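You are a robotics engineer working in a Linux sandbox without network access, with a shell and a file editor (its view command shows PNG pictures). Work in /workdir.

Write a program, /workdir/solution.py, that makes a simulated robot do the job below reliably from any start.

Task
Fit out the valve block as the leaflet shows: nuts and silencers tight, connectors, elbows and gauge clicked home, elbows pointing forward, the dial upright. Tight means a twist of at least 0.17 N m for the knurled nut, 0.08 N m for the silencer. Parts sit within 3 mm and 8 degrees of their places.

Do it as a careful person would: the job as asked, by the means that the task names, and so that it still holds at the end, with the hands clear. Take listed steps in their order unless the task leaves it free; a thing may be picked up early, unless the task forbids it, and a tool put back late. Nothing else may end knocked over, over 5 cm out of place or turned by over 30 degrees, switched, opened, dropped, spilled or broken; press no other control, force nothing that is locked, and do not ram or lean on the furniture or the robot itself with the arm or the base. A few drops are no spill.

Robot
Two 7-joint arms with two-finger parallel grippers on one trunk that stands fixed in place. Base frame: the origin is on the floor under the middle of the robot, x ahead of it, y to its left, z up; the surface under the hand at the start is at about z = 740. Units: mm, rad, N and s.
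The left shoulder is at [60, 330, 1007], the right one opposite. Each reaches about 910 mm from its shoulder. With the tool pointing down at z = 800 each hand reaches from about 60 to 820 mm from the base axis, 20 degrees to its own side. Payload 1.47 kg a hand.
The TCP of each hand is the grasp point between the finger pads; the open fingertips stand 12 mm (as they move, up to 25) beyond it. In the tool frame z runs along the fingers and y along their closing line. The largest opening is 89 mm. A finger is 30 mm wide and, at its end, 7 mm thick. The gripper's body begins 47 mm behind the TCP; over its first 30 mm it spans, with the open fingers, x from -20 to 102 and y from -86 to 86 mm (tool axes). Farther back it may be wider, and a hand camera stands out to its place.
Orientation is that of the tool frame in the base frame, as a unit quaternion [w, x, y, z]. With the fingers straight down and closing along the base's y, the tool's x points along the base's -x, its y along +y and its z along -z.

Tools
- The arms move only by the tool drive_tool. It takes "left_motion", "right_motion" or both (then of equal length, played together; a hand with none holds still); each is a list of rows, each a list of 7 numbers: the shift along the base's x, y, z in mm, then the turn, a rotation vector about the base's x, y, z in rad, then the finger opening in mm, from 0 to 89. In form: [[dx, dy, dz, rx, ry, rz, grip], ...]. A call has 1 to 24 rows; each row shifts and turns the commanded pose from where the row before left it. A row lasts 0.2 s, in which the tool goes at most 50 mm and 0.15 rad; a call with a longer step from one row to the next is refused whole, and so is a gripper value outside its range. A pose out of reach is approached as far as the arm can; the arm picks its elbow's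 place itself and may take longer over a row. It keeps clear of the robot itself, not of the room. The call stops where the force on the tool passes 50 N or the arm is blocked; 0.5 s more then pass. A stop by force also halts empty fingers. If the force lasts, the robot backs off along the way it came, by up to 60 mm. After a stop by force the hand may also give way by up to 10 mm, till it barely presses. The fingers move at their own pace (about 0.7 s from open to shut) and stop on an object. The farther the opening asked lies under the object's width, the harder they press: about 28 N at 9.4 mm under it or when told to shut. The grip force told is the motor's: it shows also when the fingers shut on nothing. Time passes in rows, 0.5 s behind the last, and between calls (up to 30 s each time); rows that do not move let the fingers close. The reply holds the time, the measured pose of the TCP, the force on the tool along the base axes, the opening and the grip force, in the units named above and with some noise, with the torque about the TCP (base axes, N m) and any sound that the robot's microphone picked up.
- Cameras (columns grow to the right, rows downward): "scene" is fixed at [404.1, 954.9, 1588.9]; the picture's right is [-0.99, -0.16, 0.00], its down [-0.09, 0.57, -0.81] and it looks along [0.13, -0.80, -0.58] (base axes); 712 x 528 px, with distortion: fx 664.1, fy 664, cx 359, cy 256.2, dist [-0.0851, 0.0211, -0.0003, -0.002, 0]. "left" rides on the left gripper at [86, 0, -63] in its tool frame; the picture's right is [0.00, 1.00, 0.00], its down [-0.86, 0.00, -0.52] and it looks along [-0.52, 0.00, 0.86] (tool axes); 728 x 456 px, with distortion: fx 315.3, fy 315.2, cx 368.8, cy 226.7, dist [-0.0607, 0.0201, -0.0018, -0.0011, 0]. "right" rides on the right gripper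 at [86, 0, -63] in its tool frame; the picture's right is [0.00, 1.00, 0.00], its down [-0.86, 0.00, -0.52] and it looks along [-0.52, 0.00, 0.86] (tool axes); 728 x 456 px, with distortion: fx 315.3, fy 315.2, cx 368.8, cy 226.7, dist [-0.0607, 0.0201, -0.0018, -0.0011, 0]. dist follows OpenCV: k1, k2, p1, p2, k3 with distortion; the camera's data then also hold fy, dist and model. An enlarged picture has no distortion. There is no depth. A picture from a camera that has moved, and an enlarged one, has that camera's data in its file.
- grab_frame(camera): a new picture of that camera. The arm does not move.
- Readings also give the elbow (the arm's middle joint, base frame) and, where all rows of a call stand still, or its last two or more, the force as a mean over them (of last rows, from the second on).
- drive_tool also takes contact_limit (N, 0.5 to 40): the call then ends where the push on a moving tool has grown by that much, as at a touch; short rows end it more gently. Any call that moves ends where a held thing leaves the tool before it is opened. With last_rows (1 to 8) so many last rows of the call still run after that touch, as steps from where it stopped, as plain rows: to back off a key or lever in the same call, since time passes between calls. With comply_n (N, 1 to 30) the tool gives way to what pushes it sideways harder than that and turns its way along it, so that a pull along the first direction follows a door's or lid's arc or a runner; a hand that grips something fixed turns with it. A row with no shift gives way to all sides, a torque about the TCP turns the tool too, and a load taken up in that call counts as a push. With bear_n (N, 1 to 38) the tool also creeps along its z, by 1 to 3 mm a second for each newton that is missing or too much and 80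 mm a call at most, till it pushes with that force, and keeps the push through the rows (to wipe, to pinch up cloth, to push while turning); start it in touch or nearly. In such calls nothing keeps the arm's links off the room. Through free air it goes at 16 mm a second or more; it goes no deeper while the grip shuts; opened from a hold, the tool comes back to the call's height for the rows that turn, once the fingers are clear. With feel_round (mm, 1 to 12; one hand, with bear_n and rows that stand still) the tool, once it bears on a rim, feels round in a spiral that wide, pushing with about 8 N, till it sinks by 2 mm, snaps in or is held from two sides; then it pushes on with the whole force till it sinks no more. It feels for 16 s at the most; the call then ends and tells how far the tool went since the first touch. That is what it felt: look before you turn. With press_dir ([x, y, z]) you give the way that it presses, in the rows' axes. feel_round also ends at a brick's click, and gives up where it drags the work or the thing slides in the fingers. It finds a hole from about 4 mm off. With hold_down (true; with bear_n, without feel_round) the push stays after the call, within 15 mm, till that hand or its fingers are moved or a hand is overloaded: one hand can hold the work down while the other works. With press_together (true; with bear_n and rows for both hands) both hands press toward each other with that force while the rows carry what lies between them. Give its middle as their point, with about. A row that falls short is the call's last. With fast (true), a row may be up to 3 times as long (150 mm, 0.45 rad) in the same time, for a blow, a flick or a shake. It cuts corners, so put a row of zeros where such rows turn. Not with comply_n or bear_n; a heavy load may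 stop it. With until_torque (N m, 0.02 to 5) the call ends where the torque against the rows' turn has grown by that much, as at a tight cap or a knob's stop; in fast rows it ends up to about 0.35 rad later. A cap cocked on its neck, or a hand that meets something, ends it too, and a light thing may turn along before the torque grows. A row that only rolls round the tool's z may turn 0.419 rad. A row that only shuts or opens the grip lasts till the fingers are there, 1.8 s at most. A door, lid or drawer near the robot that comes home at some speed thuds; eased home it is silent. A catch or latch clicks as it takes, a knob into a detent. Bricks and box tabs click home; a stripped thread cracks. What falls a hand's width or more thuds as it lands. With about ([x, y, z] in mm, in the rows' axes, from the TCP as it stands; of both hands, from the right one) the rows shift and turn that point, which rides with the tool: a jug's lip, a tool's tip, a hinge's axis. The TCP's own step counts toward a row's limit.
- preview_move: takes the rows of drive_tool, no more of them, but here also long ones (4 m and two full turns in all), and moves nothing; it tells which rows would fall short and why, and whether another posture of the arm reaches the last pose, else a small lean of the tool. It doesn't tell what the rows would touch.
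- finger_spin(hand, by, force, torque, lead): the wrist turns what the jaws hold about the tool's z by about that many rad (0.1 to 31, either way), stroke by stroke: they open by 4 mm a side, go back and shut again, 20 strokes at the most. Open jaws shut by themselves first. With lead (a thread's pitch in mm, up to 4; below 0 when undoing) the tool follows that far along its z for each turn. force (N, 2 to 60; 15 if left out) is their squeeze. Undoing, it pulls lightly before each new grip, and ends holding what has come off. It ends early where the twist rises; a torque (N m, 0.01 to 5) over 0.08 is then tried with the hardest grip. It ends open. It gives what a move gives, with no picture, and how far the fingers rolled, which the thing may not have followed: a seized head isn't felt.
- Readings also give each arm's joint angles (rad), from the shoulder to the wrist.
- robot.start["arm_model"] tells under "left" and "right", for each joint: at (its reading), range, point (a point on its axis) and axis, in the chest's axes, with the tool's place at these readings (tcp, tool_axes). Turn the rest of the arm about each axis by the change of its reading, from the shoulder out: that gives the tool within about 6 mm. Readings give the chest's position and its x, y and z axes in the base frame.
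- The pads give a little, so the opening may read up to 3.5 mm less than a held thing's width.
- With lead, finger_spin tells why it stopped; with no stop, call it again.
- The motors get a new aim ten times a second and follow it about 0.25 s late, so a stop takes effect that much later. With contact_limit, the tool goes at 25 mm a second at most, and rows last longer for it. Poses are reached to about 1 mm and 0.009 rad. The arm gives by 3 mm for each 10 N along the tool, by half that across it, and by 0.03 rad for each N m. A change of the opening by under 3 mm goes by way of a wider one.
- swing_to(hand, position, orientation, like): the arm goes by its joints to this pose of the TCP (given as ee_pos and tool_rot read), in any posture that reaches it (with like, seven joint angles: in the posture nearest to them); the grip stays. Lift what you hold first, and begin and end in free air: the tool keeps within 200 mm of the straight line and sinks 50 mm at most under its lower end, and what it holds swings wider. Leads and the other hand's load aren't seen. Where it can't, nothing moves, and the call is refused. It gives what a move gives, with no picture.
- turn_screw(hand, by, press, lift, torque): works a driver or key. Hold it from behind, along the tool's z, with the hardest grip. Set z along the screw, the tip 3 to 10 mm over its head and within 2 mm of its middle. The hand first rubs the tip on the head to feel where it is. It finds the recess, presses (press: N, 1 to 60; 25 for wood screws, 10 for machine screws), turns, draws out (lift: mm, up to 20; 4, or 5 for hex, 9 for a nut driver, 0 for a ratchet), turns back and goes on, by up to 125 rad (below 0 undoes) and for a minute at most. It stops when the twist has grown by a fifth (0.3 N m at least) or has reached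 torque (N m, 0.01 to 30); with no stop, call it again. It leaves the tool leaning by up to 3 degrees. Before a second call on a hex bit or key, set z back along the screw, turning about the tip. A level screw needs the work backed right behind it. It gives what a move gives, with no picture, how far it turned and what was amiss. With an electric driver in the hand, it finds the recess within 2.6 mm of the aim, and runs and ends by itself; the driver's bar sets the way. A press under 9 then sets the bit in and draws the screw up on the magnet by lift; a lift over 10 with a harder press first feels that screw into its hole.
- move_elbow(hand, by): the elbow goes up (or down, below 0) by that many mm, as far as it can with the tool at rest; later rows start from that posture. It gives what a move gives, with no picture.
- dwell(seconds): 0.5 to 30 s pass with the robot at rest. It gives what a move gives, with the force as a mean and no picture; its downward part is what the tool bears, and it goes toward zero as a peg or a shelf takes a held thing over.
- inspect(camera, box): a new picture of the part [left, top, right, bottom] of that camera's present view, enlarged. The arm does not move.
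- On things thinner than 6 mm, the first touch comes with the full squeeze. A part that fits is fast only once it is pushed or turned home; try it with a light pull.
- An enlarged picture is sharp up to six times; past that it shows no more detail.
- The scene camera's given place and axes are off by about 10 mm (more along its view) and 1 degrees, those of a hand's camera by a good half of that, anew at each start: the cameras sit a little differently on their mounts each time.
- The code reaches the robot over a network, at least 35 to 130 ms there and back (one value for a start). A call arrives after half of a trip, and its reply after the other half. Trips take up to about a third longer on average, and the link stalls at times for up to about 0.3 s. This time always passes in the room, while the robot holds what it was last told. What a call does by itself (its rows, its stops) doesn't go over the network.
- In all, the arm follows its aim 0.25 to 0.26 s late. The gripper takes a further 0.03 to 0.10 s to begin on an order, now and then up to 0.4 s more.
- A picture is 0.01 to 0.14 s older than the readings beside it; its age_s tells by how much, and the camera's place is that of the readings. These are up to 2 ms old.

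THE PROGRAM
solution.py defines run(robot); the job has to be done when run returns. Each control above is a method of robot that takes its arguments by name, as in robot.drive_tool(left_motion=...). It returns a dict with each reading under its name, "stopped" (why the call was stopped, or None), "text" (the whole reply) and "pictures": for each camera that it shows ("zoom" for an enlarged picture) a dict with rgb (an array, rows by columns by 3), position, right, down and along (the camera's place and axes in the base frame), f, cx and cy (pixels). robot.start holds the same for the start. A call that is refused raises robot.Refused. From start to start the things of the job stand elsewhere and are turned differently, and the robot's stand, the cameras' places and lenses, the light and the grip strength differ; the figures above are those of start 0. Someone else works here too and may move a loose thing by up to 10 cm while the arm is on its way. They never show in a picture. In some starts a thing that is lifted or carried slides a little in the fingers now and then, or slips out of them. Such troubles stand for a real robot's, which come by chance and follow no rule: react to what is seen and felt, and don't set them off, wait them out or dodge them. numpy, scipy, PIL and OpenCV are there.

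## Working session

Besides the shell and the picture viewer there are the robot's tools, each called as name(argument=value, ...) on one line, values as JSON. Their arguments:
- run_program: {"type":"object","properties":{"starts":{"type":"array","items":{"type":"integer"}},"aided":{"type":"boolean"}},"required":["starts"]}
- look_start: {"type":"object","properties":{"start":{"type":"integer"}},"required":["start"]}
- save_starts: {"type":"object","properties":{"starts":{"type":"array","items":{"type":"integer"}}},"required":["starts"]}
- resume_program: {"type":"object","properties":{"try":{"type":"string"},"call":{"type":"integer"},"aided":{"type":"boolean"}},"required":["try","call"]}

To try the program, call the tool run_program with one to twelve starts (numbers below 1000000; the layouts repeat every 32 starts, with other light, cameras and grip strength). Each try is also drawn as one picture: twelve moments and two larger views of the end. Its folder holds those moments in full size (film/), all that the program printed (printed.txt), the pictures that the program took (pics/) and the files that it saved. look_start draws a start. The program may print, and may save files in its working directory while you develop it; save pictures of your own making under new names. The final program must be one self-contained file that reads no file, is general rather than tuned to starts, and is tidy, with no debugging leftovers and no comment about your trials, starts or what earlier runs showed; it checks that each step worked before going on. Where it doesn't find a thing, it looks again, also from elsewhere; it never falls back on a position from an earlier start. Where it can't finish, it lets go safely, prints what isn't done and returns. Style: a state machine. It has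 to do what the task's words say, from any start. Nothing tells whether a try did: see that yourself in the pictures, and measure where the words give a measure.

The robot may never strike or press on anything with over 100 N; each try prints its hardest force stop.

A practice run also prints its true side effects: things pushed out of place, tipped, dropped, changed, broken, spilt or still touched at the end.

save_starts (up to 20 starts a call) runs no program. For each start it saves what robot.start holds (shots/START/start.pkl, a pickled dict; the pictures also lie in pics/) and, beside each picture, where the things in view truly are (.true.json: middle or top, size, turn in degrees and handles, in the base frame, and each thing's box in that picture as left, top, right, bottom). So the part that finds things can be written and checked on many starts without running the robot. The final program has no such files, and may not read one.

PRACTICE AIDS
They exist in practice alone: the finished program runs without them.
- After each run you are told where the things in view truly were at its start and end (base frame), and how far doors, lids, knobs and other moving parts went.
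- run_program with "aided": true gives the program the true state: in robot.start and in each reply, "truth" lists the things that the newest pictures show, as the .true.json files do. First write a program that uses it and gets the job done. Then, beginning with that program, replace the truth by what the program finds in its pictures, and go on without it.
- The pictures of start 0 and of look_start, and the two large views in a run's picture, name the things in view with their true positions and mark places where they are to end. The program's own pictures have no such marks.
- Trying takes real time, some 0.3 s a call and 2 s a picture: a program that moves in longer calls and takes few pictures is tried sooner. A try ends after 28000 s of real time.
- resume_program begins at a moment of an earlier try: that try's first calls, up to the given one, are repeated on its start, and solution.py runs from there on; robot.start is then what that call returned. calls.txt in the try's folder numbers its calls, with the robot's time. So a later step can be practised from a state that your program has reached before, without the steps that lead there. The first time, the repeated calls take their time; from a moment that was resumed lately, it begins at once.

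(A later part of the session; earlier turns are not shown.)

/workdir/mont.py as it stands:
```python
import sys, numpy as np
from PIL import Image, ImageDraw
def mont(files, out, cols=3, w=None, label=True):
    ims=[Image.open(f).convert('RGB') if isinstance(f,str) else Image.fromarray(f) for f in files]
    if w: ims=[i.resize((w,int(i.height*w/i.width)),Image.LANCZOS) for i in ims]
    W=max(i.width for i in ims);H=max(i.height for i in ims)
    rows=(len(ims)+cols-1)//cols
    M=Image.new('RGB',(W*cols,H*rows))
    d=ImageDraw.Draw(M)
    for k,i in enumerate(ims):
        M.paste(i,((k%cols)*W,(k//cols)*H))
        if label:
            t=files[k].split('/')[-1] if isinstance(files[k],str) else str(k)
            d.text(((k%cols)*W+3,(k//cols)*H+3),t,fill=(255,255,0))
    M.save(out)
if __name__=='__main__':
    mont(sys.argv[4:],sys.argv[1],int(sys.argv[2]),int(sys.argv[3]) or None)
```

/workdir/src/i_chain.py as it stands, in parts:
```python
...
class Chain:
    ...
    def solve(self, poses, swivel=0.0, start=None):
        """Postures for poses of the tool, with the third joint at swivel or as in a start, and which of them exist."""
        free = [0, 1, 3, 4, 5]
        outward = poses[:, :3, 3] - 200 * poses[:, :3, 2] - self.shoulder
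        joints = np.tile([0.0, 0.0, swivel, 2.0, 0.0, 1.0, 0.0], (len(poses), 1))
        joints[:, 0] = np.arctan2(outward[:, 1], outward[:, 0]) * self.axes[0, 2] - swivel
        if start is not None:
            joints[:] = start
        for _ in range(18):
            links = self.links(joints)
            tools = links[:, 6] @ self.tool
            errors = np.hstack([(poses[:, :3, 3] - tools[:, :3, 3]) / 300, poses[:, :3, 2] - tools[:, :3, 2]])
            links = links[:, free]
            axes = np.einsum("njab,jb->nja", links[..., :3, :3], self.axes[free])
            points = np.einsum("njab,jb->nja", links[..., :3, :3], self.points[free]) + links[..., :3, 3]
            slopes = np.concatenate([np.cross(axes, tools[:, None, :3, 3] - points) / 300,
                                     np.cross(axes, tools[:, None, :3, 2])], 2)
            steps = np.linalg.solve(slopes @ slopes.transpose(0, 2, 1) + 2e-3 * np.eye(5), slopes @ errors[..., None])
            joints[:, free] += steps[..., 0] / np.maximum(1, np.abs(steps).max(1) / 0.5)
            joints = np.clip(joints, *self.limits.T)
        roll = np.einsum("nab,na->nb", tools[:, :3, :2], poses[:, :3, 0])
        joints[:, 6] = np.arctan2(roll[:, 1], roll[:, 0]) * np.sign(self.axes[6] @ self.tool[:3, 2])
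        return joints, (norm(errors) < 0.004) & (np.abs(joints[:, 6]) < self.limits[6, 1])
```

```bash
cd /workdir && sed -i 's/            joints\[:\] = start/            joints[:, :6] = start[:6]/' src/i_chain.py && cat src/m_pilot.py && cat src/xdev.py && cat build.sh
```

```text
# ---------------------------------------------------------------------------- getting around

TRAVEL_Z = BENCH_Z + 165
SWIVELS = (0.0, 0.35, -0.35, 0.7)
HAND_BALLS = np.array([(0, 0, -20, 65), (0, 0, -120, 60), (85, 0, -80, 35)])


def viewing_poses(target, distances):
    """Poses of the tool, from all sides, at which its camera has a point in view."""
    poses = []
    for yaw, lean in itertools.product(np.arange(12) * math.pi / 6 - 0.15, (0, 0.27, 0.54)):
        tool = turn(yaw * Z) @ turn(lean * Y) @ DOWN
        camera = tool @ CAMERA_IN_TOOL
        for below, distance in itertools.product((-0.25, 0, 0.25), distances):
            line = camera[:3, :3] @ (0, math.sin(below), math.cos(below))
            poses.append(shift(*(target - distance * line - camera[:3, 3])) @ tool)
    return np.array(poses)


def robot_balls(arm, joints):
    """Centres and radii of balls that cover an arm and its hand, for many postures."""
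    centres = np.hstack([arm.chain.balls(joints), spread_out(arm.chain.tool_poses(joints), HAND_BALLS[:, :3])])
    return centres, np.concatenate([ARM_BALLS[:, 4], HAND_BALLS[:, 3]])


class Pilot:
    """Takes the arms from place to place without touching anything. One works while the other is parked."""

    def __init__(self, robot, world):
        self.world = world
        self.arms = [Arm(robot, "right"), Arm(robot, "left")]

    def other(self, arm):
        return self.arms[arm is self.arms[0]]

    @staticmethod
    def parking_pose(arm):
        return shift(*(arm.chain.shoulder + (210, 20 + 50 * arm.side, 75))) @ turn(0.8 * arm.side * Z) @ DOWN

    def parked(self):
        return {arm: arm.chain.solve(self.parking_pose(arm)[None])[0] for arm in self.arms}

    def arm_room(self, arm, joints):
        """How far the arm stays from the wall, the leaflet, what is on the bench, its camera and the parked arm."""
        centres, radii = robot_balls(arm, joints)
        links, sizes = centres[:, :-3], radii[:-3]
        room = np.minimum(distance_to(self.world.tall(), links), links[..., 2] + 8 - self.world.overview().at(links, 48))
        own = norm(links[:, :12] - centres[:, -1:]) - sizes[:12] - radii[-1]
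        others, other_sizes = robot_balls(self.other(arm), self.parked[self.other(arm)])
        apart = norm(centres[:, 6::2, None] - others[:, 7::2]) - radii[6::2, None] - other_sizes[7::2] - 15
        return np.min([(room - sizes).min(1), own.min(1), apart.min((1, 2))], 0)

    def postures(self, arm, poses, near=False):
        """Postures for poses of the tool, and which of them the arm can take clear of the room. near: as it stands."""
        joints, found = np.zeros((len(poses), 7)), np.zeros(len(poses), bool)
        open_cases = np.flatnonzero(norm(poses[:, :3, 3] - 290 * poses[:, :3, 2] - arm.chain.shoulder) < 760)
        for swivel, start in [(0, arm.joints)] * near + [(swivel, None) for swivel in SWIVELS]:
            if len(open_cases):
                joints[open_cases], reached = arm.chain.solve(poses[open_cases], swivel, start)
                found[open_cases] = reached & (self.arm_room(arm, joints[open_cases]) > (14 if start is None else 5))
                open_cases = open_cases[(reached | (start is not None)) & ~found[open_cases]]
        return joints, found

    def free_air(self, poses, opening, load=None):
        """How much room the hand and the points of its load have to spare, at each of some poses."""
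        points = hand_points(round(opening))
        points = spread_out(poses, points if load is None else np.vstack([points, load]))
        return np.minimum(points[..., 2] - self.world.overview().at(points, 12) - 12,
                          distance_to(self.world.tall(), points) - 6).min(1)

    def way_is_free(self, arm, start, end, load):
        """Whether a move by the joints has room to spare, or at least loses none that it began with."""
        joints = np.linspace(start, end, int(np.abs(end - start).max() / 0.04) + 3)
        room = np.minimum(self.arm_room(arm, joints) - 8, self.free_air(arm.chain.tool_poses(joints), arm.opening, load))
        return room[1:].min() > min(0, room[0] - 1) and room[-1] > 0

    def above(self, arm, pose, heights, load=None, near=False):
        """A pose in free air over another, as (pose, joints), or None. It leans where the arm is too short."""
        inward, off_wall = unit(np.cross(Z, arm.chain.shoulder - pose[:3, 3])), unit(pose[:3, 3] * (-1, -1, 0))
        poses = np.array([nudge(pose, np.r_[height * Z + away * off_wall, lean * inward], pose[:3, 3])
                          for lean in (0, 0.06, 0.13, 0.22, 0.33) for height in heights for away in (0, 10)])
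        poses = poses[self.free_air(poses, arm.opening, load) > 2]
        joints, found = self.postures(arm, poses, near)
        return (poses[found][0], joints[found][0]) if found.any() else None

    def route(self, arm, pose, joints, load):
        """The stops of a free way to a pose, or None."""
        hubs = np.array([shift(*(arm.chain.shoulder + (x, y * arm.side, z))) @ turn(1.57 * arm.side * k * Z) @ DOWN
                         for x, y, z in ((330, -10, 10), (340, -100, -30)) for k in (1, 2, 3)])
        up, down = (self.above(arm, end, [max(TRAVEL_Z - end[2, 3], 40)], load) for end in (arm.pose, pose))
        stops = [stop for stop in ((arm.pose, arm.joints), up, *zip(hubs, self.postures(arm, hubs)[0]), down,
                                   (pose, joints)) if stop]
        ways = {0: []}
        for _ in range(4):
            for start, end in itertools.product(list(ways), range(len(stops) - 1, 0, -1)):
                if end not in ways and self.way_is_free(arm, stops[start][1], stops[end][1], load):
                    ways[end] = ways[start] + [stops[end]]
                    if end == len(stops) - 1:
                        return ways[end]
        return None

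    def travel(self, arm, pose, load=None):
        """Brings the tool from free air to a pose in free air."""
        self.park(self.other(arm))
        self.follow_route(arm, pose, load)

    def follow_route(self, arm, pose, load=None):
        joints, found = self.postures(arm, pose[None])
        stops = self.route(arm, pose, joints[0], load) if found[0] else None
        if stops is None:
            raise Setback(f"no free way for the {arm.hand} arm")
        for stop in stops:
            arm.swing(*stop)

    def come_over(self, arm, pose, load=None):
        """Brings the tool to the lowest place in free air over a pose."""
        stop = self.above(arm, pose, np.arange(20, 200, 12), load)
        if not stop:
            raise Setback(f"the {arm.hand} arm has no room there")
        self.travel(arm, stop[0], load)

    def lift(self, arm, load=None):
        """Goes straight up from among the things."""
        rise = self.world.headroom(arm.pose, arm.opening, load)
        if rise and arm.drive(raised(arm.aim, rise), 6, contact_limit=15) and arm.opening > 2.5:
            raise Setback(f"the {arm.hand} hand is caught")

    def leave(self, arm, load=None):
        """Goes up from among the things, and on into free air."""
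        if self.free_air(arm.pose[None], arm.opening, load)[0] < 0:
            self.lift(arm, load)
            stop = self.above(arm, arm.pose, np.arange(5, 200, 12), load, True)
            if stop:
                arm.swing(*stop)

    def low_ways(self, arm, pose, ends, load):
        """Ways to a pose that keep close over the things, those first from which a load would fall least."""
        relief, opening, middle = self.world.relief(), round(arm.opening), load.mean(0)
        points = np.vstack([load, pad_points(opening)[::2], body_points(opening)])
        start, end = apply(arm.aim, middle), apply(pose, middle)
        length = norm((end - start)[:2])
        shares = np.linspace(0, 1, int(max(length / 10, np.abs(ends[1] - ends[0]).max() / 0.08)) + 2)[:, None]
        ways = []
        for (begin, finish), bulge in itertools.product(((0, 1), (0.35, 1), (0, 0.65)), (0, 0.15, -0.15, 0.35, -0.35, None)):
            poses = arm.chain.tool_poses(ends[0] + (ends[1] - ends[0]) * np.clip((shares - begin) / (finish - begin), 0, 1))
            track = (poses[:, :3, 3] + poses[:, :3, :3] @ middle if bulge is None else
                     start + shares * (end - start) + np.sin(math.pi * shares) * bulge * np.cross(Z, end - start))
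            poses[:, :3, 3] = track * (1, 1, 0) - poses[:, :3, :3] @ middle
            places = spread_out(poses, points)
            needed = (relief.at(places, 7.5) - places[..., 2]).max(1) + 10
            heights = (needed - np.maximum(np.abs(shares - shares.T) - shares[1], 0) * (length + 50)).max(1)
            poses[:, 2, 3] += heights
            falls = heights + places[:, :len(load), 2].min(1) - BENCH_Z
            near_edge = np.clip((-180 - track[:, 0]) / 30, 0, 9)
            if falls.max() < 200:
                risk = ((falls + 15) * (1 + near_edge)).mean() * (norm(np.diff(track[:, :2], axis=0)).sum() + 20)
                ways.append((risk * (1 + 0.03 * (begin - finish)), poses))
        return [poses for _, poses in sorted(ways, key=lambda way: way[0])]

    def low_way(self, arm, pose, load):
        """The best of the low ways that the arm can follow smoothly, or None."""
        ends, found = self.postures(arm, np.array([arm.aim, pose]))
        for poses in self.low_ways(arm, pose, ends, load) if found.all() else ():
            joints, fine = self.postures(arm, poses[::2])
            if fine.all() and np.abs(np.diff([ends[0], *joints, ends[1]], axis=0)).max() < 1.0:
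                return [*poses, raised(pose, max(poses[-1, 2, 3] - pose[2, 3], 0))]
        return None

    def carry(self, arm, pose, load):
        """Takes a load to over a pose, slowly and low over the bench where the arm has room for that."""
        poses = self.low_way(arm, pose, load)
        if not poses:
            self.leave(arm, load)
            self.come_over(arm, pose, load)
        elif stopped := arm.drive(poses, 16):
            raise Setback(f"the {arm.hand} arm was {stopped}")

    def park(self, arm):
        if norm((arm.aim - self.parking_pose(arm))[:3, 3]) > 10:
            self.follow_route(arm, self.parking_pose(arm))

    def glide(self, arm, pose, within=9.0):
        """A short, exact move by the joints, repeated until the tool stands within a tolerance."""
        joints, found = self.postures(arm, pose[None], True)
        if not found[0] or np.abs(joints[0] - arm.joints).max() > 1.3:
            raise Setback(f"the {arm.hand} arm does not reach")
        arm.swing(pose, joints[0])
        for share in (0.0, 0.7, 0.7):
            if norm((arm.pose - pose)[:2, 3]) > within:
                arm.swing(shift(*share * (arm.aim - arm.pose)[:3, 3]) @ pose, joints[0])
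        arm.aim = pose

    def look(self, arm, target, span, distances, cost):
        """A picture of a point from the reachable place that costs least. None if there is none."""
        if arm.grip < WIDEST:
            arm.set_grip(WIDEST)
        poses = viewing_poses(target, distances)
        poses = poses[np.argsort(cost(poses @ CAMERA_IN_TOOL))[:150]]
        poses = poses[self.free_air(poses, arm.opening) > 2]
        joints, found = self.postures(arm, poses)
        costs = cost(poses @ CAMERA_IN_TOOL) + 0.1 * norm(joints - arm.joints)
        for k in sorted(np.flatnonzero(found), key=costs.__getitem__)[:3]:
            try:
                self.travel(arm, poses[k])
            except Setback:
                continue
            return arm.picture(target, span)
        return None




# ---- dev tail
import pickle,time,traceback,os
np.set_printoptions(suppress=True,precision=2,linewidth=200)
_log=open('log.txt','w'); _print=print; _J=[]; _S=['']; _N=[0,0]; _EV=[]; _T0=time.time(); _LIMIT=5400; _MAXC=2200
def log(*a): _log.write(' '.join(('%.2f'%x if isinstance(x,(float,np.floating)) else str(x)) for x in a)+'\n'); _log.flush()
def print(*a): log('!!',*a)
class Spy:
    def __init__(s,r): s.r=r; s.start=r.start; s.Refused=r.Refused
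    def __getattr__(s,name):
        def f(**kw):
            _N[0]+=1
            if _N[0]>_MAXC or time.time()-_T0>_LIMIT: raise RuntimeError('dev limit')
            try: r=getattr(s.r,name)(**kw)
            except s.r.Refused as e: log('   REFUSED',name,e,np.round(kw.get('like',0),2)); raise
            _N[1]=r.get('t',_N[1])
            if name=='inspect': return r
            h=kw.get('hand') or ('left' if 'left_motion' in kw else 'right'); j=_J[0]; a=j.pilot.arms[h=='left']
            w,x,y,z=r[h+'_tool_rot']; T=a.origin@frame(Rotation.from_quat([x,y,z,w]).as_matrix(),r[h+'_ee_pos'])
            L=[l for l in r['text'].split('\n') if l and not l.startswith(('left_','right_','chest','t:','right joints','left joints','stopped'))]
            opts={k:v for k,v in kw.items() if k in('contact_limit','bear_n','feel_round','by','until_torque','torque')}
            rel='' if j.held is None or j.goal is None else 'rel %s'%((T@j.held)[:3,3]-j.goal[:3,3])
            log('   ',_N[0],name[:5],h[0],opts or '','t%.0f'%r['t'],T[:3,3].round(1),rel,'F',np.array(r[h+'_contact_force']),'Tz',r[h+'_ft_torque'][2],'w',r[h+'_width'],'q',np.round(r[h+'_joint angles'],1),'room %.0f'%j.pilot.arm_room(a,np.array([r[h+'_joint angles']]))[0],'STOP '+re.sub(r'stopped in | \(.* hand\)|the force on the tool changed.*','',r['stopped']) if r['stopped'] else '','| '+' / '.join(L) if L else '')
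            return r
        return f
def _wrap(name):
    f=getattr(Job,name)
    def g(s):
        log('#',name,s.seat,'call',_N[0],'cpu %.0f'%time.process_time())
        _S[0]=name; r=f(s)
        if name=='read':
            log('parts',[(p.kind.name,p.heart.round().tolist(),round(float(p.merit),2)) for p in s.world.parts]); log('colours',[q.kind.name for q in s.seats[14:18]])
        if name=='examine' and r==s.approach:
            m=s.move; l=[np.degrees(math.acos(np.clip(-(P@m.tool)[2,2],-1,1))) for P in (s.part.pose,m.goal)]
            log('  part',s.part.heart,'tilt %.0f'%np.degrees(math.acos(min(1,s.part.pose[2,2]))),s.part.level,s.part.agreement,s.part.support,'move',m.arm.hand,m.purpose,m.width,m.gaps,'lean',np.round(l),'tool',m.tool[:3,3],'goal',m.goal[:3,3])
        if name in('read','choose','finish','recover'):
            pickle.dump(dict(ev=_EV,start={k:v for k,v in s.pilot.arms[0].robot.start.items() if k!='pictures'},base=s.pilot.arms[0].base,drifts=[(inverse(a.base)@a.origin)[:3,3] for a in s.pilot.arms],mounts=[a.mount for a in s.pilot.arms],tints=[a.tint for a in s.pilot.arms],leaflet=s.world.leaflet,trays=s.world.trays),open('ev.pkl','wb'))
        return r
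    setattr(Job,name,g)
for _n in STATES: _wrap(_n)
_pic=Arm.picture
def _picture(s,t,span):
    v=_pic(s,t,span); v.call=_N[0]; j=_J[0]
    _EV.append(dict(what='view',call=v.call,hand=s.hand,told=v.told,reading=v.reading,f=v.focal,c=v.middle,opening=v.opening,parts=[(p.kind.name,p.pose,p.level,bool(p.seat)) for p in j.world.parts],seat=str(j.seat)))
    log('    pic',v.call,s.hand[0],'eye',v.eye.round(),'at',np.round(t)); return v
Arm.picture=_picture
_fit=fit_edges
def fit_edges(shape,guess,views,reaches,spread,count=300,blockers=(),in_hand=False):
    f=_fit(shape,guess,views,reaches,spread,count,blockers,in_hand); j=_J[0]
    if j.seats and count!=120 and hasattr(views[0],'call') and (f.support>0.6 or _S[0] not in('examine','search','recover')):
        name=next((k.name for k in KINDS.values() if k.shape is shape),'fixture'); R=views[0].tool[:3,:3] if in_hand else np.eye(3)
        at=apply(inverse(guess),j.goal[:3,3]) if shape is FIXTURE and j.goal is not None else shape.centre
        _EV.append(dict(what='fit',calls=[v.call for v in views],name=name,guess=guess,pose=f.pose,support=f.support,in_hand=in_hand,width=j.move and j.move.width))
        log('    fit',name,'hand' if in_hand else len(views),f.support,f.in_sight,(apply(f.pose,at)-apply(guess,at))@R,np.degrees(turn_of(f.pose@inverse(guess))@R))
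    return f
def run(robot):
    j=Job.__new__(Job); _J.append(j); j.__init__(Spy(robot))
    try: j.run()
    except Exception: log(traceback.format_exc()); _print(traceback.format_exc()[-600:])
    _print('t %.0f cpu %.0f calls %d'%(_N[1],time.process_time(),_N[0]),'effort',{str(k)[4:].replace(' at y = ',''):v for k,v in j.effort.items() if v>2},'left',[str(q)[4:] for q in j.seats if not q.part])
#!/bin/sh
cd /workdir
cat src/[a-w]_*.py > solution.py
if [ "$1" != final ]; then
  echo "STATES='$(grep -oP '^    def \K\w+(?=\(self\):)' src/p_job.py | grep -vxE 'run|arm|load|height|check_hold|let_go' | tr '\n' ' ')'.split()" >> solution.py
  cat src/xdev.py >> solution.py
  [ -n "$1" ] && echo "$1" >> solution.py
fi
python -c "import solution" && wc -l solution.py
```

```bash
cd /workdir && cat src/p_job.py
```

```text
# ------------------------------------------------------------------------------------ the job

PATIENCE = 24           # moves and setbacks at one seat, after which it is left


class Job:
    """The state machine. Each state is a method that gives the next state, or raises Setback."""

    def __init__(self, robot):
        self.world = World()
        self.pilot = Pilot(robot, self.world)
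        self.scout = Scout(self.world, self.pilot)
        self.planner = Planner(self.world, self.pilot)
        self.seats, self.seat = [], None
        self.part, self.move = None, None
        self.held = None            # the part's pose in the tool frame, while it is in the hand
        self.goal = None            # where it is to go, as last seen
        self.misses = 0             # tries at that goal
        self.trail = []             # where the part in work has been, the latest first
        self.trouble = []           # where parts could not be taken
        self.effort = collections.Counter()

    def run(self):
        state = self.survey
        while state:
            try:
                state = state()
            except Setback as setback:
                print(f"{self.seat or 'the bench'}: {setback}")
                self.effort[self.seat] += 1
                state = self.recover if self.effort[self.seat] < PATIENCE + 8 else None
        for missing in [seat for seat in self.seats if not seat.part] if self.seats else ["the whole job"]:
            print(f"Not done: {missing}.")

    @property
    def arm(self):
        return self.move.arm

    @property
    def load(self):
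        return None if self.held is None else apply(self.held, self.part.kind.points)

    @property
    def height(self):
        """Of the part in the hand, over its goal."""
        return (self.arm.pose @ self.held)[2, 3] - self.goal[2, 3]

    def tool_at(self, height):
        """The tool's pose that has the part in the hand so high over its goal."""
        return raised(self.goal, height) @ inverse(self.held)

    def check_hold(self):
        if not -4.5 < self.arm.opening - self.move.width < 3:
            raise Setback("the part slipped in the fingers")

    def let_go(self):
        self.part.pose = self.arm.pose @ self.held
        self.world.parts.append(self.part)
        self.held = None
        self.arm.set_grip(max(self.move.width, self.arm.opening) + 2 * self.move.gaps[1])

    def seen_seated(self, part, seat, views):
        """Whether a part is seen to sit at its seat. In doubt, it is looked at from other sides."""
        others = self.world.items(without=[part])
        for attempt in range(3):
            views = self.scout.close_views(part.heart, 2) if attempt else views
            if views:
                fit = fit_part(part.kind, part.pose, views, (3, 2, 1.3, 0.8, 0.5), SEATED_SPREAD, 300, others)
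                apart, turned = difference(part.kind, fit.pose, frame(seat.pose[:3, :3], part.pose[:3, 3]))
                if fit.support > 0.55 and apart < 2.5 and turned < 0.11:
                    part.pose = seat.place @ turn(heading((inverse(seat.place) @ fit.pose)[:3, 0]) * Z)
                    return True
        return False

    # Finding a part and taking it.

    def survey(self):
        self.scout.survey()
        return self.read

    def read(self):
        self.seats = leaflet_steps(self.scout.read_leaflet())
        return self.choose

    def choose(self):
        """Takes up the next seat, with the part in work or else the leftmost that gave no trouble."""
        self.seat = next((seat for seat in self.seats if not seat.part and self.effort[seat] < PATIENCE
                          and (not seat.carrier or seat.carrier.part)), None)
        if not self.seat:
            return self.review
        self.effort[self.seat] += 1
        parts = self.world.loose(self.seat.kind)
        if not parts:
            return self.search
        self.part = min(parts, key=lambda part: (not self.seat.has_entered(part.pose),
                                                 sum(norm(part.heart - place) < 15 for place in self.trouble),
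                                                 all(norm(part.heart - place) > 40 for place in self.trail[:1]),
                                                 -part.heart[1]))
        return self.examine

    def search(self):
        self.scout.search(self.seat.kind, self.trail[:2])
        if not self.world.loose(self.seat.kind):
            raise Setback("no such part is in sight")
        return self.choose

    def examine(self):
        """Measures the part from close by, and plans the next move."""
        place = self.part.heart
        self.trail = [place]
        views = self.scout.close_views(place, 2 if self.part.kind.holes or not self.part.level else 1)
        part = self.world.update(views, place, 70, self.part) if views else self.part
        if not part:
            print(f"{self.seat}: the part is not where it was")
            return self.search
        self.move = self.planner.plan(part, self.seat, sum(norm(place - spot) < 15 for spot in self.trouble))
        if not self.move:
            self.trouble.append(place)
            raise Setback("there is no way to take the part")
        self.part = self.move.part
        return self.approach

    def approach(self):
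        """Brings the fingers over the part, and makes sure that it is still there."""
        part, move, arm = self.part, self.move, self.arm
        tool = part.pose @ move.tool
        self.trouble.append(part.heart)
        arm.set_grip(move.width + 2 * move.gaps[0])
        self.pilot.come_over(arm, tool)
        self.pilot.glide(arm, raised(tool, self.world.headroom(tool, arm.grip)))
        self.trouble.pop()
        view = arm.picture(part.heart, 80)
        spread = (1.5, 1.5, 0.4, 0.002, 0.002, 0.06) if part.level else (1, 1, 0.6, 0.03, 0.03, 0.06)
        fit = fit_part(part.kind, part.pose, [view], (2, 1.3, 0.8, 0.5), spread, 200, self.world.items(without=[part]))
        if fit.in_sight > 0.12:
            apart, turned = difference(part.kind, fit.pose, part.pose)
            if fit.support < 0.55 or apart > 3.5 or turned > 0.2:
                raise Setback("the part does not lie as it did")
            part.pose = fit.pose
        self.pilot.glide(arm, raised(part.pose @ move.tool, arm.aim[2, 3] - tool[2, 3]), 0.5)
        return self.drag if move.purpose == "drag" else self.grasp

    def drag(self):
        """Slides the part, under the shut fingertips, out from where it cannot be gripped."""
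        part, move, arm = self.part, self.move, self.arm
        way = (move.goal - part.pose)[:3, 3] * (1, 1, 0)
        arm.drive(raised(part.pose @ move.tool, -5), 2, contact_limit=2)
        arm.drive(shift(*way) @ arm.aim, 3, **arm.bearing(4))
        part.pose = shift(*way) @ part.pose
        self.trail.insert(0, part.heart)
        self.pilot.leave(arm)
        return self.choose

    def grasp(self):
        part, move, arm = self.part, self.move, self.arm
        tool = part.pose @ move.tool
        self.trouble.append(part.heart)
        if arm.drive(tool, 5, contact_limit=5):
            raise Setback("a finger met something on the way down")
        arm.set_grip(0)
        if not -4 < arm.opening - move.width < 1.5:
            arm.set_grip(move.width + 2 * move.gaps[0])
            raise Setback("the fingers did not close on the part as they should")
        self.trouble.pop()
        self.world.parts.remove(part)
        self.held = shift(*apply(inverse(arm.pose), tool[:3, 3]) * (1, 0, 1)) @ inverse(move.tool)
        self.goal, self.misses = move.goal, 0
        if move.purpose == "fit" and self.seat.has_entered(part.pose):
            return self.reseat
        return self.carry

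    # Bringing it to its goal.

    def carry(self):
        hover = self.tool_at(self.move.entry + 15)
        self.pilot.lift(self.arm, self.load)
        self.check_hold()
        self.pilot.carry(self.arm, hover, self.load)
        self.check_hold()
        self.pilot.glide(self.arm, hover)
        self.check_hold()
        return self.set_down if self.move.purpose == "ground" else self.aim

    def set_down(self):
        self.arm.drive(self.tool_at(-12), 2, contact_limit=3)
        return self.release

    def aim(self):
        """Measures, in one picture, how the part sits in the fingers and where its goal is."""
        arm, move, kind = self.arm, self.move, self.part.kind
        view = arm.picture((apply(arm.pose @ self.held, kind.shape.centre) + self.goal[:3, 3]) / 2, 120)
        fit = fit_in_hand(kind, self.held, view, move.width)
        if fit.support < 0.5:
            raise Setback("the part does not sit in the fingers as it should")
        self.held = inverse(view.tool) @ fit.pose
        blockers = [(finger_shape(move.width), view.tool), (kind.shape, fit.pose)] + [part.item for part in self.world.parts]
        on_coil = move.purpose == "fit" and self.seat.carrier and self.seat.joint == "click"
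        shape, pose = self.seat.carrier.part.item if on_coil else (FIXTURE, HERE)
        fit = fit_edges(shape, pose, [view], (1.5, 1, 0.6, 0.4), (1, 1, 0.3, 0.001, 0.001, 0.03 if on_coil else 0.002),
                        300 if on_coil else 1500, [item for item in blockers if item[1] is not pose])
        self.goal = fit.pose @ inverse(pose) @ move.goal
        return self.lower

    def lower(self):
        """Lets the part down till it touches, and feels for the hole if it stays on the rim."""
        arm, move = self.arm, self.move
        self.pilot.glide(arm, self.tool_at(move.entry + 3), 0.4)
        self.check_hold()
        arm.heard = ""
        arm.drive(self.tool_at(-2), 2, contact_limit=4)
        self.check_hold()
        joint = self.seat.joint if move.purpose == "fit" else "slide"
        home, before = move.entry - 0.5 if joint == "screw" else 1.5, math.inf
        while home < self.height < before - 2 and not arm.heard:
            before = self.height
            arm.rest(2, feel_round=4, **arm.bearing(20 if joint == "click" else 9))
            self.check_hold()
        if joint != "screw" and self.height > 2.5:
            raise Setback("the part does not go in")
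        self.seat.fast = False
        return {"slide": self.release, "click": self.click, "screw": self.screw}[joint]

    def reseat(self):
        """Goes on with a part that was found partly home, without drawing it out."""
        self.goal = frame(self.goal[:3, :3], np.r_[self.part.pose[:2, 3], self.goal[2, 3]])
        if self.seat.joint == "screw":
            return self.tighten
        self.arm.heard = ""
        if self.arm.drive(self.tool_at(self.height), 2, until_torque=0.3):
            raise Setback("the part cannot be turned")
        self.arm.drive(self.tool_at(-2), 2, contact_limit=4)
        return self.click if self.seat.joint == "click" else self.release

    def click(self):
        """Pushes till the part is heard to snap in."""
        for force in (12, 20, 30, None):
            if self.arm.heard:
                self.seat.fast = self.arm.heard.endswith("snap")
            if self.seat.fast:
                return self.release
            if force:
                self.arm.rest(5, **self.arm.bearing(force))
        raise Setback("the part does not click home")

    def screw(self):
        """Starts the thread without letting go."""
        arm = self.arm
        axis = (arm.pose @ self.held)[:3, 3]
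        arm.drive([nudge(arm.pose, np.r_[0, 0, 0, -angle * Z], axis) for angle in np.arange(1, 19) * 0.14], 10,
                  **arm.bearing(5))
        return self.tighten

    def tighten(self):
        """Spins the part down with the fingers along its axis, till the twist is reached."""
        arm, seat = self.arm, self.seat
        hold, height = seat.kind.holds[0], self.height
        self.let_go()
        upright = align(arm.pose[:3, 2], -Z) @ arm.pose
        tool = frame(upright[:3, :3], self.goal[:3, 3] + (hold.middle[2] - hold.depths[0] + fingertip(hold.width)) * Z)
        for portion in range(7):
            self.pilot.glide(arm, raised(tool, max(height - 2 * portion - 1, 2.5)), 0.6)
            if "rose" in arm.spin(12, seat.torque):
                return self.check
        raise Setback("the part does not get tight")

    def release(self):
        self.let_go()
        if self.move.purpose == "fit":
            return self.check
        self.part.level = True
        self.trail.insert(0, self.part.heart)
        self.pilot.leave(self.arm)
        return self.choose

    def check(self):
        """Sees that the part sits where it belongs."""
        part, seat = self.part, self.seat
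        part.pose, part.level = frame(seat.place[:3, :3], self.goal[:3, 3]), False
        self.trail = [part.heart]
        self.pilot.leave(self.arm)
        self.arm.set_grip(WIDEST)
        if not self.seen_seated(part, seat, [self.arm.picture(part.heart, 110)]):
            raise Setback("the part does not sit as it should")
        part.seat, seat.part, self.trail = seat, part, []
        return self.choose

    # Setbacks, and the end.

    def recover(self):
        """Gets the hands into free air, and goes on from what they hold."""
        if not self.seats:
            return self.survey if self.world.leaflet is None else self.read
        if self.held is None:
            for arm in self.pilot.arms:
                self.pilot.leave(arm)
            return self.choose
        self.arm.rest(3)
        if self.arm.opening < 2:
            self.trail.insert(0, (self.arm.pose @ self.held)[:3, 3])
            self.held = None
            self.arm.drive(raised(self.arm.pose, 25), 8, contact_limit=10)
            self.pilot.leave(self.arm)
            return self.search
        self.misses += 1
        if self.misses > 4:
            self.arm.drive(raised(self.arm.pose, -200), 8, contact_limit=3)
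            self.let_go()
            return self.recover
        if self.misses > 2 or not -4.5 < self.arm.opening - self.move.width < 3:
            self.move = self.planner.put_down(self.move) or self.move
            self.move.width, self.goal = round(self.arm.opening) + 1, self.move.goal
        return self.carry

    def review(self):
        """Looks over all that is fitted once more."""
        self.effort[None] += 1
        views = [self.scout.view_by_either(np.array([0.0, y, 15]), 200, (240, 280), facing((0, y, 15), (-0.5, 0, 0.87)))
                 for y in (70, -70)]
        amiss = [seat for seat in self.seats if seat.part and self.effort[None] < 6
                 and not self.seen_seated(seat.part, seat, list(filter(None, views)))]
        for seat in amiss:
            print(f"{seat}: the part no longer sits as it should")
            seat.part.seat, seat.part = None, None
        return self.choose if amiss else self.finish

    def finish(self):
        for arm in self.pilot.arms:
            self.pilot.park(arm)


def run(robot):
    Job(robot).run()
```

```bash
cd /workdir && ./build.sh && cat tmp/lib.py && cat tmp/plan.py && cat tmp/pall.sh && diff <(sed '/^# ---- dev tail/,$d' runs/018_start2/solution.py) <(sed '/^# ---- dev tail/,$d' solution.py)
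```

```text
2460 solution.py
import os; os.environ['OMP_NUM_THREADS']='1'
import glob,pickle,sys,time,json
for _f in sorted(glob.glob('/workdir/src/[a-w]_*.py')): exec(compile(open(_f).read(),_f,'exec'))
sys.path.insert(0,'/workdir')
from mont import mont
np.set_printoptions(suppress=True,precision=2,linewidth=170)
if 'colour_drop' not in globals():
    def colour_drop(view,profile,colours): return 1.0
def undist(c):
    if 'dist' not in c: return c
    K=np.array([[c['f'],0,c['cx']],[0,c['fy'],c['cy']],[0,0,1]]); K2=K.copy(); K2[1,1]=c['f']
    return {**c,'rgb':cv2.undistort(c['rgb'],K,np.array(c['dist']),None,K2)}
def draw(v,items,gamma=0.7,count=300,in_hand=False,im=None):
    if im is None: im=(255*(v.rgb/255.)**gamma).astype('u1')
    for shape,pose in items:
        P,_,_=outline(v,shape,pose,count,in_hand=in_hand)
        for p in v.project(P): cv2.circle(im,(int(round(p[0]*16)),int(round(p[1]*16))),10,(0,255,0),-1,cv2.LINE_AA,4)
    return im
class NoRobot:
    def __init__(s,n): s.start=pickle.load(open(f'/workdir/shots/{n}/start.pkl','rb'))
def load(n):
    F,M,rec=pickle.load(open(f'/workdir/data/{n}.pkl','rb')); rob=NoRobot(n)
    arms={h:Arm(rob,h) for h in M}
    for h,a in arms.items(): a.set_stand(inverse(F),M[h]); a.opening=89
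    vs=[View({**r['pic'],'rgb':cv2.imdecode(r['pic']['rgb'],1)},arms[r['hand']]) for r in rec]
    for v in vs: v.reading=v.told@inverse(v.arm.camera); v.settle()
    for a in arms.values(): a.tint=camera_tint([v for v in vs if v.arm is a])
    for v in vs: v.settle()
    return F,vs,[r['tag'] for r in rec]
def save_world(w,f): pickle.dump((w.leaflet,w.trays,[(p.kind.name,p.pose,p.level) for p in w.parts]),open(f,'wb'))
def load_world(n):
    w=World(); w.leaflet,w.trays,ps=pickle.load(open(f'/workdir/tmp/found{n}.pkl','rb')); w.parts=[Part(KINDS[a],p,l) for a,p,l in ps]
    w.ground=Relief([(FIXTURE,HERE)]+[(TRAYS[c],p) for c,p in w.trays.items()],(0,60),500,2.0); w.bare=Relief(w.furnishings()[1:],(0,50),600,1.5); return w
def truth(n):
    T={}
    for c in ('scene','left','right'):
        for t in json.load(open(f'/workdir/shots/{n}/pics/000_{c}.true.json'))['things']: T[(t['name'],tuple(t['centre']))]=t
    return list(T.values())
def mosaic(vs,z=-30,xs=np.arange(-300,380,1.),ys=np.arange(-450,560,1.)):
    G=level_grid(xs[::-1],ys[::-1],z); best=np.full(G.shape[:2],-1.); out=np.zeros(G.shape,'u1')
    for v in vs:
        w=unit(v.eye-G)[...,2]*(v.sample(v.clear,G)>0)-0.01; m=w>best; best[m]=w[m]; out[m]=v.sample(v.rgb,G)[m]
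    return out
class Run:
    """A finished try, for looking into offline."""
    def __init__(s,d):
        s.d=d if os.path.isdir(d) else '/workdir/runs/'+d; s.n=int(d.split('start')[1]); s.__dict__.update(pickle.load(open(s.d+'/ev.pkl','rb')))
        s.views={e['call']:e for e in s.ev if e['what']=='view'}; s.fits=[e for e in s.ev if e['what']=='fit']
        s.files=sorted(glob.glob(s.d+'/pics/*_zoom.png'),key=lambda f:int(os.path.basename(f).split('_')[0]))
        s.w=World(); s.w.leaflet,s.w.trays=s.leaflet,s.trays
        rob=NoRobot(0)
        if hasattr(s,'start'): rob.start={**s.start,'pictures':rob.start['pictures']}
        s.p=Pilot(rob,s.w)
        for a,m,t,d in zip(s.p.arms,s.mounts,s.tints,getattr(s,'drifts',[(0,0,0)]*2)): a.set_stand(s.base,m,d); a.tint=t
        s.w.ground=Relief([(FIXTURE,HERE)]+[(TRAYS[c],p) for c,p in s.trays.items()],(0,60),500,2.0); s.w.bare=Relief(s.w.furnishings()[1:],(0,50),600,1.5)
        s.pl=Planner(s.w,s.p); s.seats=leaflet_steps(['blue','red','blue','red'])
    def at(s,call):
        e=s.views[min(c for c in s.views if c>=call)]; s.w.parts=[Part(KINDS[a],p,l,seat=f or None) for a,p,l,f in e['parts']]; s.w.overview_key=None
        for q in s.seats: q.part=next((p for p in s.w.parts if p.seat and p.kind is q.kind and norm((p.pose-q.pose)[:3,3])<5),None)
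        return next((q for q in s.seats if str(q)==e['seat']),None)
    def near(s,pt): return min(s.w.parts,key=lambda p:norm((p.heart-np.r_[pt[:2],0])[:2]))
    def view(s,call):
        e=s.views[call]; a=s.p.arms[e['hand']=='left']; a.opening=e['opening']; t=e['told']; a.reading=e.get('reading',t@inverse(a.camera))
        rgb=cv2.imread(s.files[sorted(s.views).index(call)])[...,::-1].copy()
        return View(dict(rgb=rgb,f=e['f'],cx=e['c'][0],cy=e['c'][1],position=t[:3,3],right=t[:3,0],down=t[:3,1],along=t[:3,2]),a)
exec(open('tmp/lib.py').read())
def setup(n):
    F,M,rec=pickle.load(open(f'/workdir/data/{n}.pkl','rb')); w=load_world(n); p=Pilot(NoRobot(n),w)
    for a in p.arms: a.set_stand(inverse(F),M[a.hand])
    return w,p,Planner(w,p)
if __name__=='__main__':
  for n in map(int,sys.argv[1:]):
    w,p,pl=setup(n); t=time.time(); line=''; cnt=0
    for seat in leaflet_steps(['blue','red','blue','red']):
        part=max(w.loose(seat.kind),key=lambda q:q.heart[1]); line+=' '+seat.kind.name[0]+':'
        for k in range(6):
            m=pl.plan(part,seat,0); cnt+=1
            if not m: line+='NONE%s'%part.heart.round(); break
            T=m.part.pose@m.tool; U=m.goal@m.tool
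            l1,l2=np.degrees(np.arccos(-np.clip([T[2,2],U[2,2]],-1,1)))
            line+=m.arm.hand[0].upper()+m.purpose[0]+('(w%g)'%m.width if 'elb' in part.kind.name and m.width not in(14,26.6) else '')+('%d/%d'%(l1+.5,l2+.5) if max(l1,l2)>1 else '')+('' if m.gaps[0]==6 else '[%g]'%m.gaps[0])
            a=m.arm; a.opening=m.width+12; o=p.other(a); o.joints=p.parked[o][0]
            if not p.above(a,T,np.arange(20,200,12)): line+='!A'
            else:
                up=p.above(a,T,np.arange(20,200,12)); a.reading=inverse(a.origin)@p.parking_pose(a); a.joints=p.parked[a][0]
                if not p.route(a,*up,None): line+='!R'
            if m.purpose!='drag':
                a.opening=m.width; load=apply(inverse(m.tool),m.part.kind.points); w.parts.remove(m.part); a.aim=raised(T,w.headroom(T,m.width,load))
                if not p.low_way(a,raised(U,m.entry+15),load): line+='!C'
                w.parts.append(m.part)
                up=p.above(a,U,np.arange(20,200,12))
                if not up: line+='!B'
                else:
                    a.reading=inverse(a.origin)@up[0]; a.joints=up[1]
                    if not p.route(a,p.parking_pose(a),p.parked[a][0],None): line+='!P'
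            line+='' if m.part is part else '<other>'
            line+=str((m.goal-part.pose)[:2,3].round()) if m.purpose=='drag' else ''
            m.part.pose=raised(m.goal,(RACK_TOP+part.kind.proud-m.goal[2,3])*(m.purpose=="hole"))
            if m.purpose=='drag':
                up=m.part.pose[2,:3]; ax=np.eye(3)[np.abs(up).argmax()]*np.sign(up[np.abs(up).argmax()]); h=m.part.heart; R=align(m.part.pose[:3,:3]@ax,Z)@frame(m.part.pose[:3,:3]); m.part.pose=shift(h[0],h[1],BENCH_Z+depth_below(part.kind,R[None,:3,:3])[0])@R@shift(*-part.kind.heart)
            if m.purpose=='fit': break
        part.pose=seat.pose; part.seat=seat; seat.part=part
    print(n,cnt,'%.0fs'%(time.time()-t),line)
(python3 tmp/plan.py 0 2 3 4 5 > tmp/o1 2>&1 & python3 tmp/plan.py 6 7 8 9 10 11 > tmp/o2 2>&1; wait); cat tmp/o1 tmp/o2
188c188
< RACK_X, RACK_TOP = -150.0, -10.0
---
> RACK_X, RACK_TOP, HOLE_DEPTH = -150.0, -10.0, 14.2
307a308,309
>         self.stem = -shape.corners[:, 2].min()
>         self.proud = max(self.stem - HOLE_DEPTH, 0)     # how much of the stem then stays out of the hole
968,969c970,971
<     def solve(self, poses, swivel=0.0):
<         """Postures for poses of the tool, with the third joint at swivel, and which of them exist."""
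---
>     def solve(self, poses, swivel=0.0, start=None):
>         """Postures for poses of the tool, with the third joint at swivel or as in a start, and which of them exist."""
973a976,977
>         if start is not None:
>             joints[:, :6] = start[:6]
1139c1143
<         """Goes to a pose by the joints; by halves where the robot refuses the whole way."""
---
>         """Goes to a pose by the joints; by halves, and at last in rows, where the robot refuses."""
1145,1151c1149,1155
<         except self.robot.Refused as refusal:
<             if not splits or np.abs(joints - self.joints).max() < 0.3:
<                 raise Setback(f"the {self.hand} arm cannot go there: {refusal}") from refusal
<             middle = (self.joints + joints) / 2
<             self.swing(self.chain.tool_poses(middle[None])[0], middle, splits - 1)
<             self.swing(pose, joints, splits - 1)
<             return
---
>         except self.robot.Refused:
>             if splits and np.abs(joints - self.joints).max() > 0.3:
>                 middle = (self.joints + joints) / 2
>                 self.swing(self.chain.tool_poses(middle[None])[0], middle, splits - 1)
>                 self.swing(pose, joints, splits - 1)
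>                 return
>             stopped = self.drive(pose, 5, contact_limit=10)
1215c1219
<             centres[:, 2] = level + np.where(in_hole, kind.heart[2], lowest)
---
>             centres[:, 2] = level + np.where(in_hole, kind.heart[2] + kind.proud, lowest)
1542,1543c1546,1547
<     def postures(self, arm, poses):
<         """Postures for poses of the tool, and which of them the arm can take clear of the room."""
---
>     def postures(self, arm, poses, near=False):
>         """Postures for poses of the tool, and which of them the arm can take clear of the room. near: as it stands."""
1546c1550
<         for swivel in SWIVELS:
---
>         for swivel, start in [(0, arm.joints)] * near + [(swivel, None) for swivel in SWIVELS]:
1548,1550c1552,1554
<                 joints[open_cases], reached = arm.chain.solve(poses[open_cases], swivel)
<                 found[open_cases] = reached & (self.arm_room(arm, joints[open_cases]) > 14)
<                 open_cases = open_cases[reached & ~found[open_cases]]
---
>                 joints[open_cases], reached = arm.chain.solve(poses[open_cases], swivel, start)
>                 found[open_cases] = reached & (self.arm_room(arm, joints[open_cases]) > (14 if start is None else 5))
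>                 open_cases = open_cases[(reached | (start is not None)) & ~found[open_cases]]
1566c1570
<     def above(self, arm, pose, heights, load=None, opening=None):
---
>     def above(self, arm, pose, heights, load=None, near=False):
1568,1572c1572,1576
<         inward = unit(np.cross(Z, arm.chain.shoulder - pose[:3, 3]))
<         poses = np.array([nudge(pose, np.r_[height * Z, lean * inward], pose[:3, 3])
<                           for lean in (0, 0.06, 0.13, 0.22, 0.33) for height in heights])
<         poses = poses[self.free_air(poses, arm.opening if opening is None else opening, load) > 2]
<         joints, found = self.postures(arm, poses)
---
>         inward, off_wall = unit(np.cross(Z, arm.chain.shoulder - pose[:3, 3])), unit(pose[:3, 3] * (-1, -1, 0))
>         poses = np.array([nudge(pose, np.r_[height * Z + away * off_wall, lean * inward], pose[:3, 3])
>                           for lean in (0, 0.06, 0.13, 0.22, 0.33) for height in heights for away in (0, 10)])
>         poses = poses[self.free_air(poses, arm.opening, load) > 2]
>         joints, found = self.postures(arm, poses, near)
1577,1578c1581,1582
<         hubs = np.array([shift(*(arm.chain.shoulder + (300, -100 * arm.side, 0))) @ turn(1.57 * arm.side * k * Z) @ DOWN
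<                          for k in (1, 2, 3)])
---
>         hubs = np.array([shift(*(arm.chain.shoulder + (x, y * arm.side, z))) @ turn(1.57 * arm.side * k * Z) @ DOWN
>                          for x, y, z in ((330, -10, 10), (340, -100, -30)) for k in (1, 2, 3)])
1621c1625
<             stop = self.above(arm, arm.pose, np.arange(5, 200, 12), load)
---
>             stop = self.above(arm, arm.pose, np.arange(5, 200, 12), load, True)
1625c1629
<     def low_ways(self, arm, pose, joints, load):
---
>     def low_ways(self, arm, pose, ends, load):
1631c1635
<         shares = np.linspace(0, 1, int(max(length / 10, np.abs(joints - arm.joints).max() / 0.08)) + 2)[:, None]
---
>         shares = np.linspace(0, 1, int(max(length / 10, np.abs(ends[1] - ends[0]).max() / 0.08)) + 2)[:, None]
1633,1635c1637,1640
<         for (begin, finish), bulge in itertools.product(((0, 1), (0.35, 1), (0, 0.65)), (0, 0.15, -0.15, 0.35, -0.35)):
<             poses = arm.chain.tool_poses(arm.joints + (joints - arm.joints) * np.clip((shares - begin) / (finish - begin), 0, 1))
<             track = start + shares * (end - start) + np.sin(math.pi * shares) * bulge * np.cross(Z, end - start)
---
>         for (begin, finish), bulge in itertools.product(((0, 1), (0.35, 1), (0, 0.65)), (0, 0.15, -0.15, 0.35, -0.35, None)):
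>             poses = arm.chain.tool_poses(ends[0] + (ends[1] - ends[0]) * np.clip((shares - begin) / (finish - begin), 0, 1))
>             track = (poses[:, :3, 3] + poses[:, :3, :3] @ middle if bulge is None else
>                      start + shares * (end - start) + np.sin(math.pi * shares) * bulge * np.cross(Z, end - start))
1644c1649,1650
<                 ways.append((((falls + 15) * (1 + near_edge)).mean() * (1 + 2.5 * bulge ** 2) + begin - finish, poses))
---
>                 risk = ((falls + 15) * (1 + near_edge)).mean() * (norm(np.diff(track[:, :2], axis=0)).sum() + 20)
>                 ways.append((risk * (1 + 0.03 * (begin - finish)), poses))
1646a1653,1661
>     def low_way(self, arm, pose, load):
>         """The best of the low ways that the arm can follow smoothly, or None."""
>         ends, found = self.postures(arm, np.array([arm.aim, pose]))
>         for poses in self.low_ways(arm, pose, ends, load) if found.all() else ():
>             joints, fine = self.postures(arm, poses[::2])
>             if fine.all() and np.abs(np.diff([ends[0], *joints, ends[1]], axis=0)).max() < 1.0:
>                 return [*poses, raised(pose, max(poses[-1, 2, 3] - pose[2, 3], 0))]
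>         return None
> 
1649,1658c1664,1669
<         joints, found = self.postures(arm, pose[None])
<         for poses in self.low_ways(arm, pose, joints[0], load)[:6] if found[0] else ():
<             postures, fine = self.postures(arm, poses[::2])
<             if fine.all() and np.abs(np.diff([arm.joints, *postures, joints[0]], axis=0)).max() < 1.0:
<                 stopped = arm.drive([*poses, raised(pose, max(poses[-1, 2, 3] - pose[2, 3], 0))], 16)
<                 if stopped:
<                     raise Setback(f"the {arm.hand} arm was {stopped}")
<                 return
<         self.leave(arm, load)
<         self.come_over(arm, pose, load)
---
>         poses = self.low_way(arm, pose, load)
>         if not poses:
>             self.leave(arm, load)
>             self.come_over(arm, pose, load)
>         elif stopped := arm.drive(poses, 16):
>             raise Setback(f"the {arm.hand} arm was {stopped}")
1666c1677
<         joints, found = self.postures(arm, pose[None])
---
>         joints, found = self.postures(arm, pose[None], True)
1741a1753,1757
> def posture_costs(joints):
>     """What it costs that the wrist is nearly straight or at its last turn, or that the arm is nearly stretched."""
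>     return 1.0 * (joints[:, 5] < 0.3) + 0.3 * (np.abs(joints[:, 6]) > 2.7) + 0.5 * np.maximum(1.1 - joints[:, 3], 0)
> 
> 
1778c1794
<         """The ways to take a part with some of its grips, as rows of arm, grip, row of GAPS and cost."""
---
>         """The ways to take a part with some of its grips, as rows of arm, grip, row of GAPS, cost and joints."""
1790c1806
<                 effort = 0.02 * norm(joints - arm.joints) + 0.3 * (np.abs(joints[:, 6]) > 2.7)
---
>                 effort = 0.02 * norm(joints - arm.joints) + posture_costs(joints)
1792c1808
<                                          costs[batch] + effort])[found].tolist()
---
>                                          costs[batch] + effort, joints])[found].tolist()
1795c1811
<         return np.reshape(rows, (-1, 4))
---
>         return np.reshape(rows, (-1, 11))
1802c1818
<         costs = picks[:, 3:] + goal_costs + lean_costs(tools, askew_limit)
---
>         costs = picks[:, 3:4] + goal_costs + lean_costs(tools, askew_limit)
1812c1828
<                 totals[mine] += np.where(found, 0.06 * np.abs(joints[:, 6]) + 0.3 * (np.abs(joints[:, 6]) > 2.7), np.inf)
---
>                 totals[mine] += np.where(found, 0.06 * norm(joints - picks[pick[mine], 4:]) + posture_costs(joints), np.inf)
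1847c1863
<                 for goal in spun(raised(shift(*spot), short), np.arange(12) * math.pi / 6)]
---
>                 for goal in spun(raised(shift(*spot), part.kind.proud + short), np.arange(12) * math.pi / 6)]
1849c1865
<                           -part.kind.tips[:, 2].min(), "hole", relief)
---
>                           part.kind.stem - part.kind.proud, "hole", relief)
1874c1890
<                 settled = raised(move.goal, (RACK_TOP - move.goal[2, 3]) * (move.purpose == "hole"))
---
>                 settled = raised(move.goal, (RACK_TOP + part.kind.proud - move.goal[2, 3]) * (move.purpose == "hole"))
1898c1914
<             if rubs.max() < rubs[0] + 0.015 and end[0, 0] > -230:
---
>             if rubs.max() < rubs[0] + 0.015 and end[0, 0] > -230 and relief.at(end)[0] > points[:, 2].min() - 12:
1906c1922
<         tools = np.array([shift(*part.heart) @ spin @ turn(lean * Y) @ shift(-12 * np.sign(lean), side, -fingertip(0))
---
>         tools = np.array([shift(*part.heart) @ spin @ turn(lean * Y) @ shift(12 * np.sign(lean), side, -fingertip(0))
1922c1938
<         picks = np.array([[self.pilot.arms.index(move.arm), move.grip, 0, 0]])
---
>         picks = np.array([[self.pilot.arms.index(move.arm), move.grip, 0, 0, *move.arm.joints]])
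2263c2279,2281
<         if self.height > (move.entry - 0.5 if joint == "screw" else 1.5) and not arm.heard:
---
>         home, before = move.entry - 0.5 if joint == "screw" else 1.5, math.inf
>         while home < self.height < before - 2 and not arm.heard:
>             before = self.height
```

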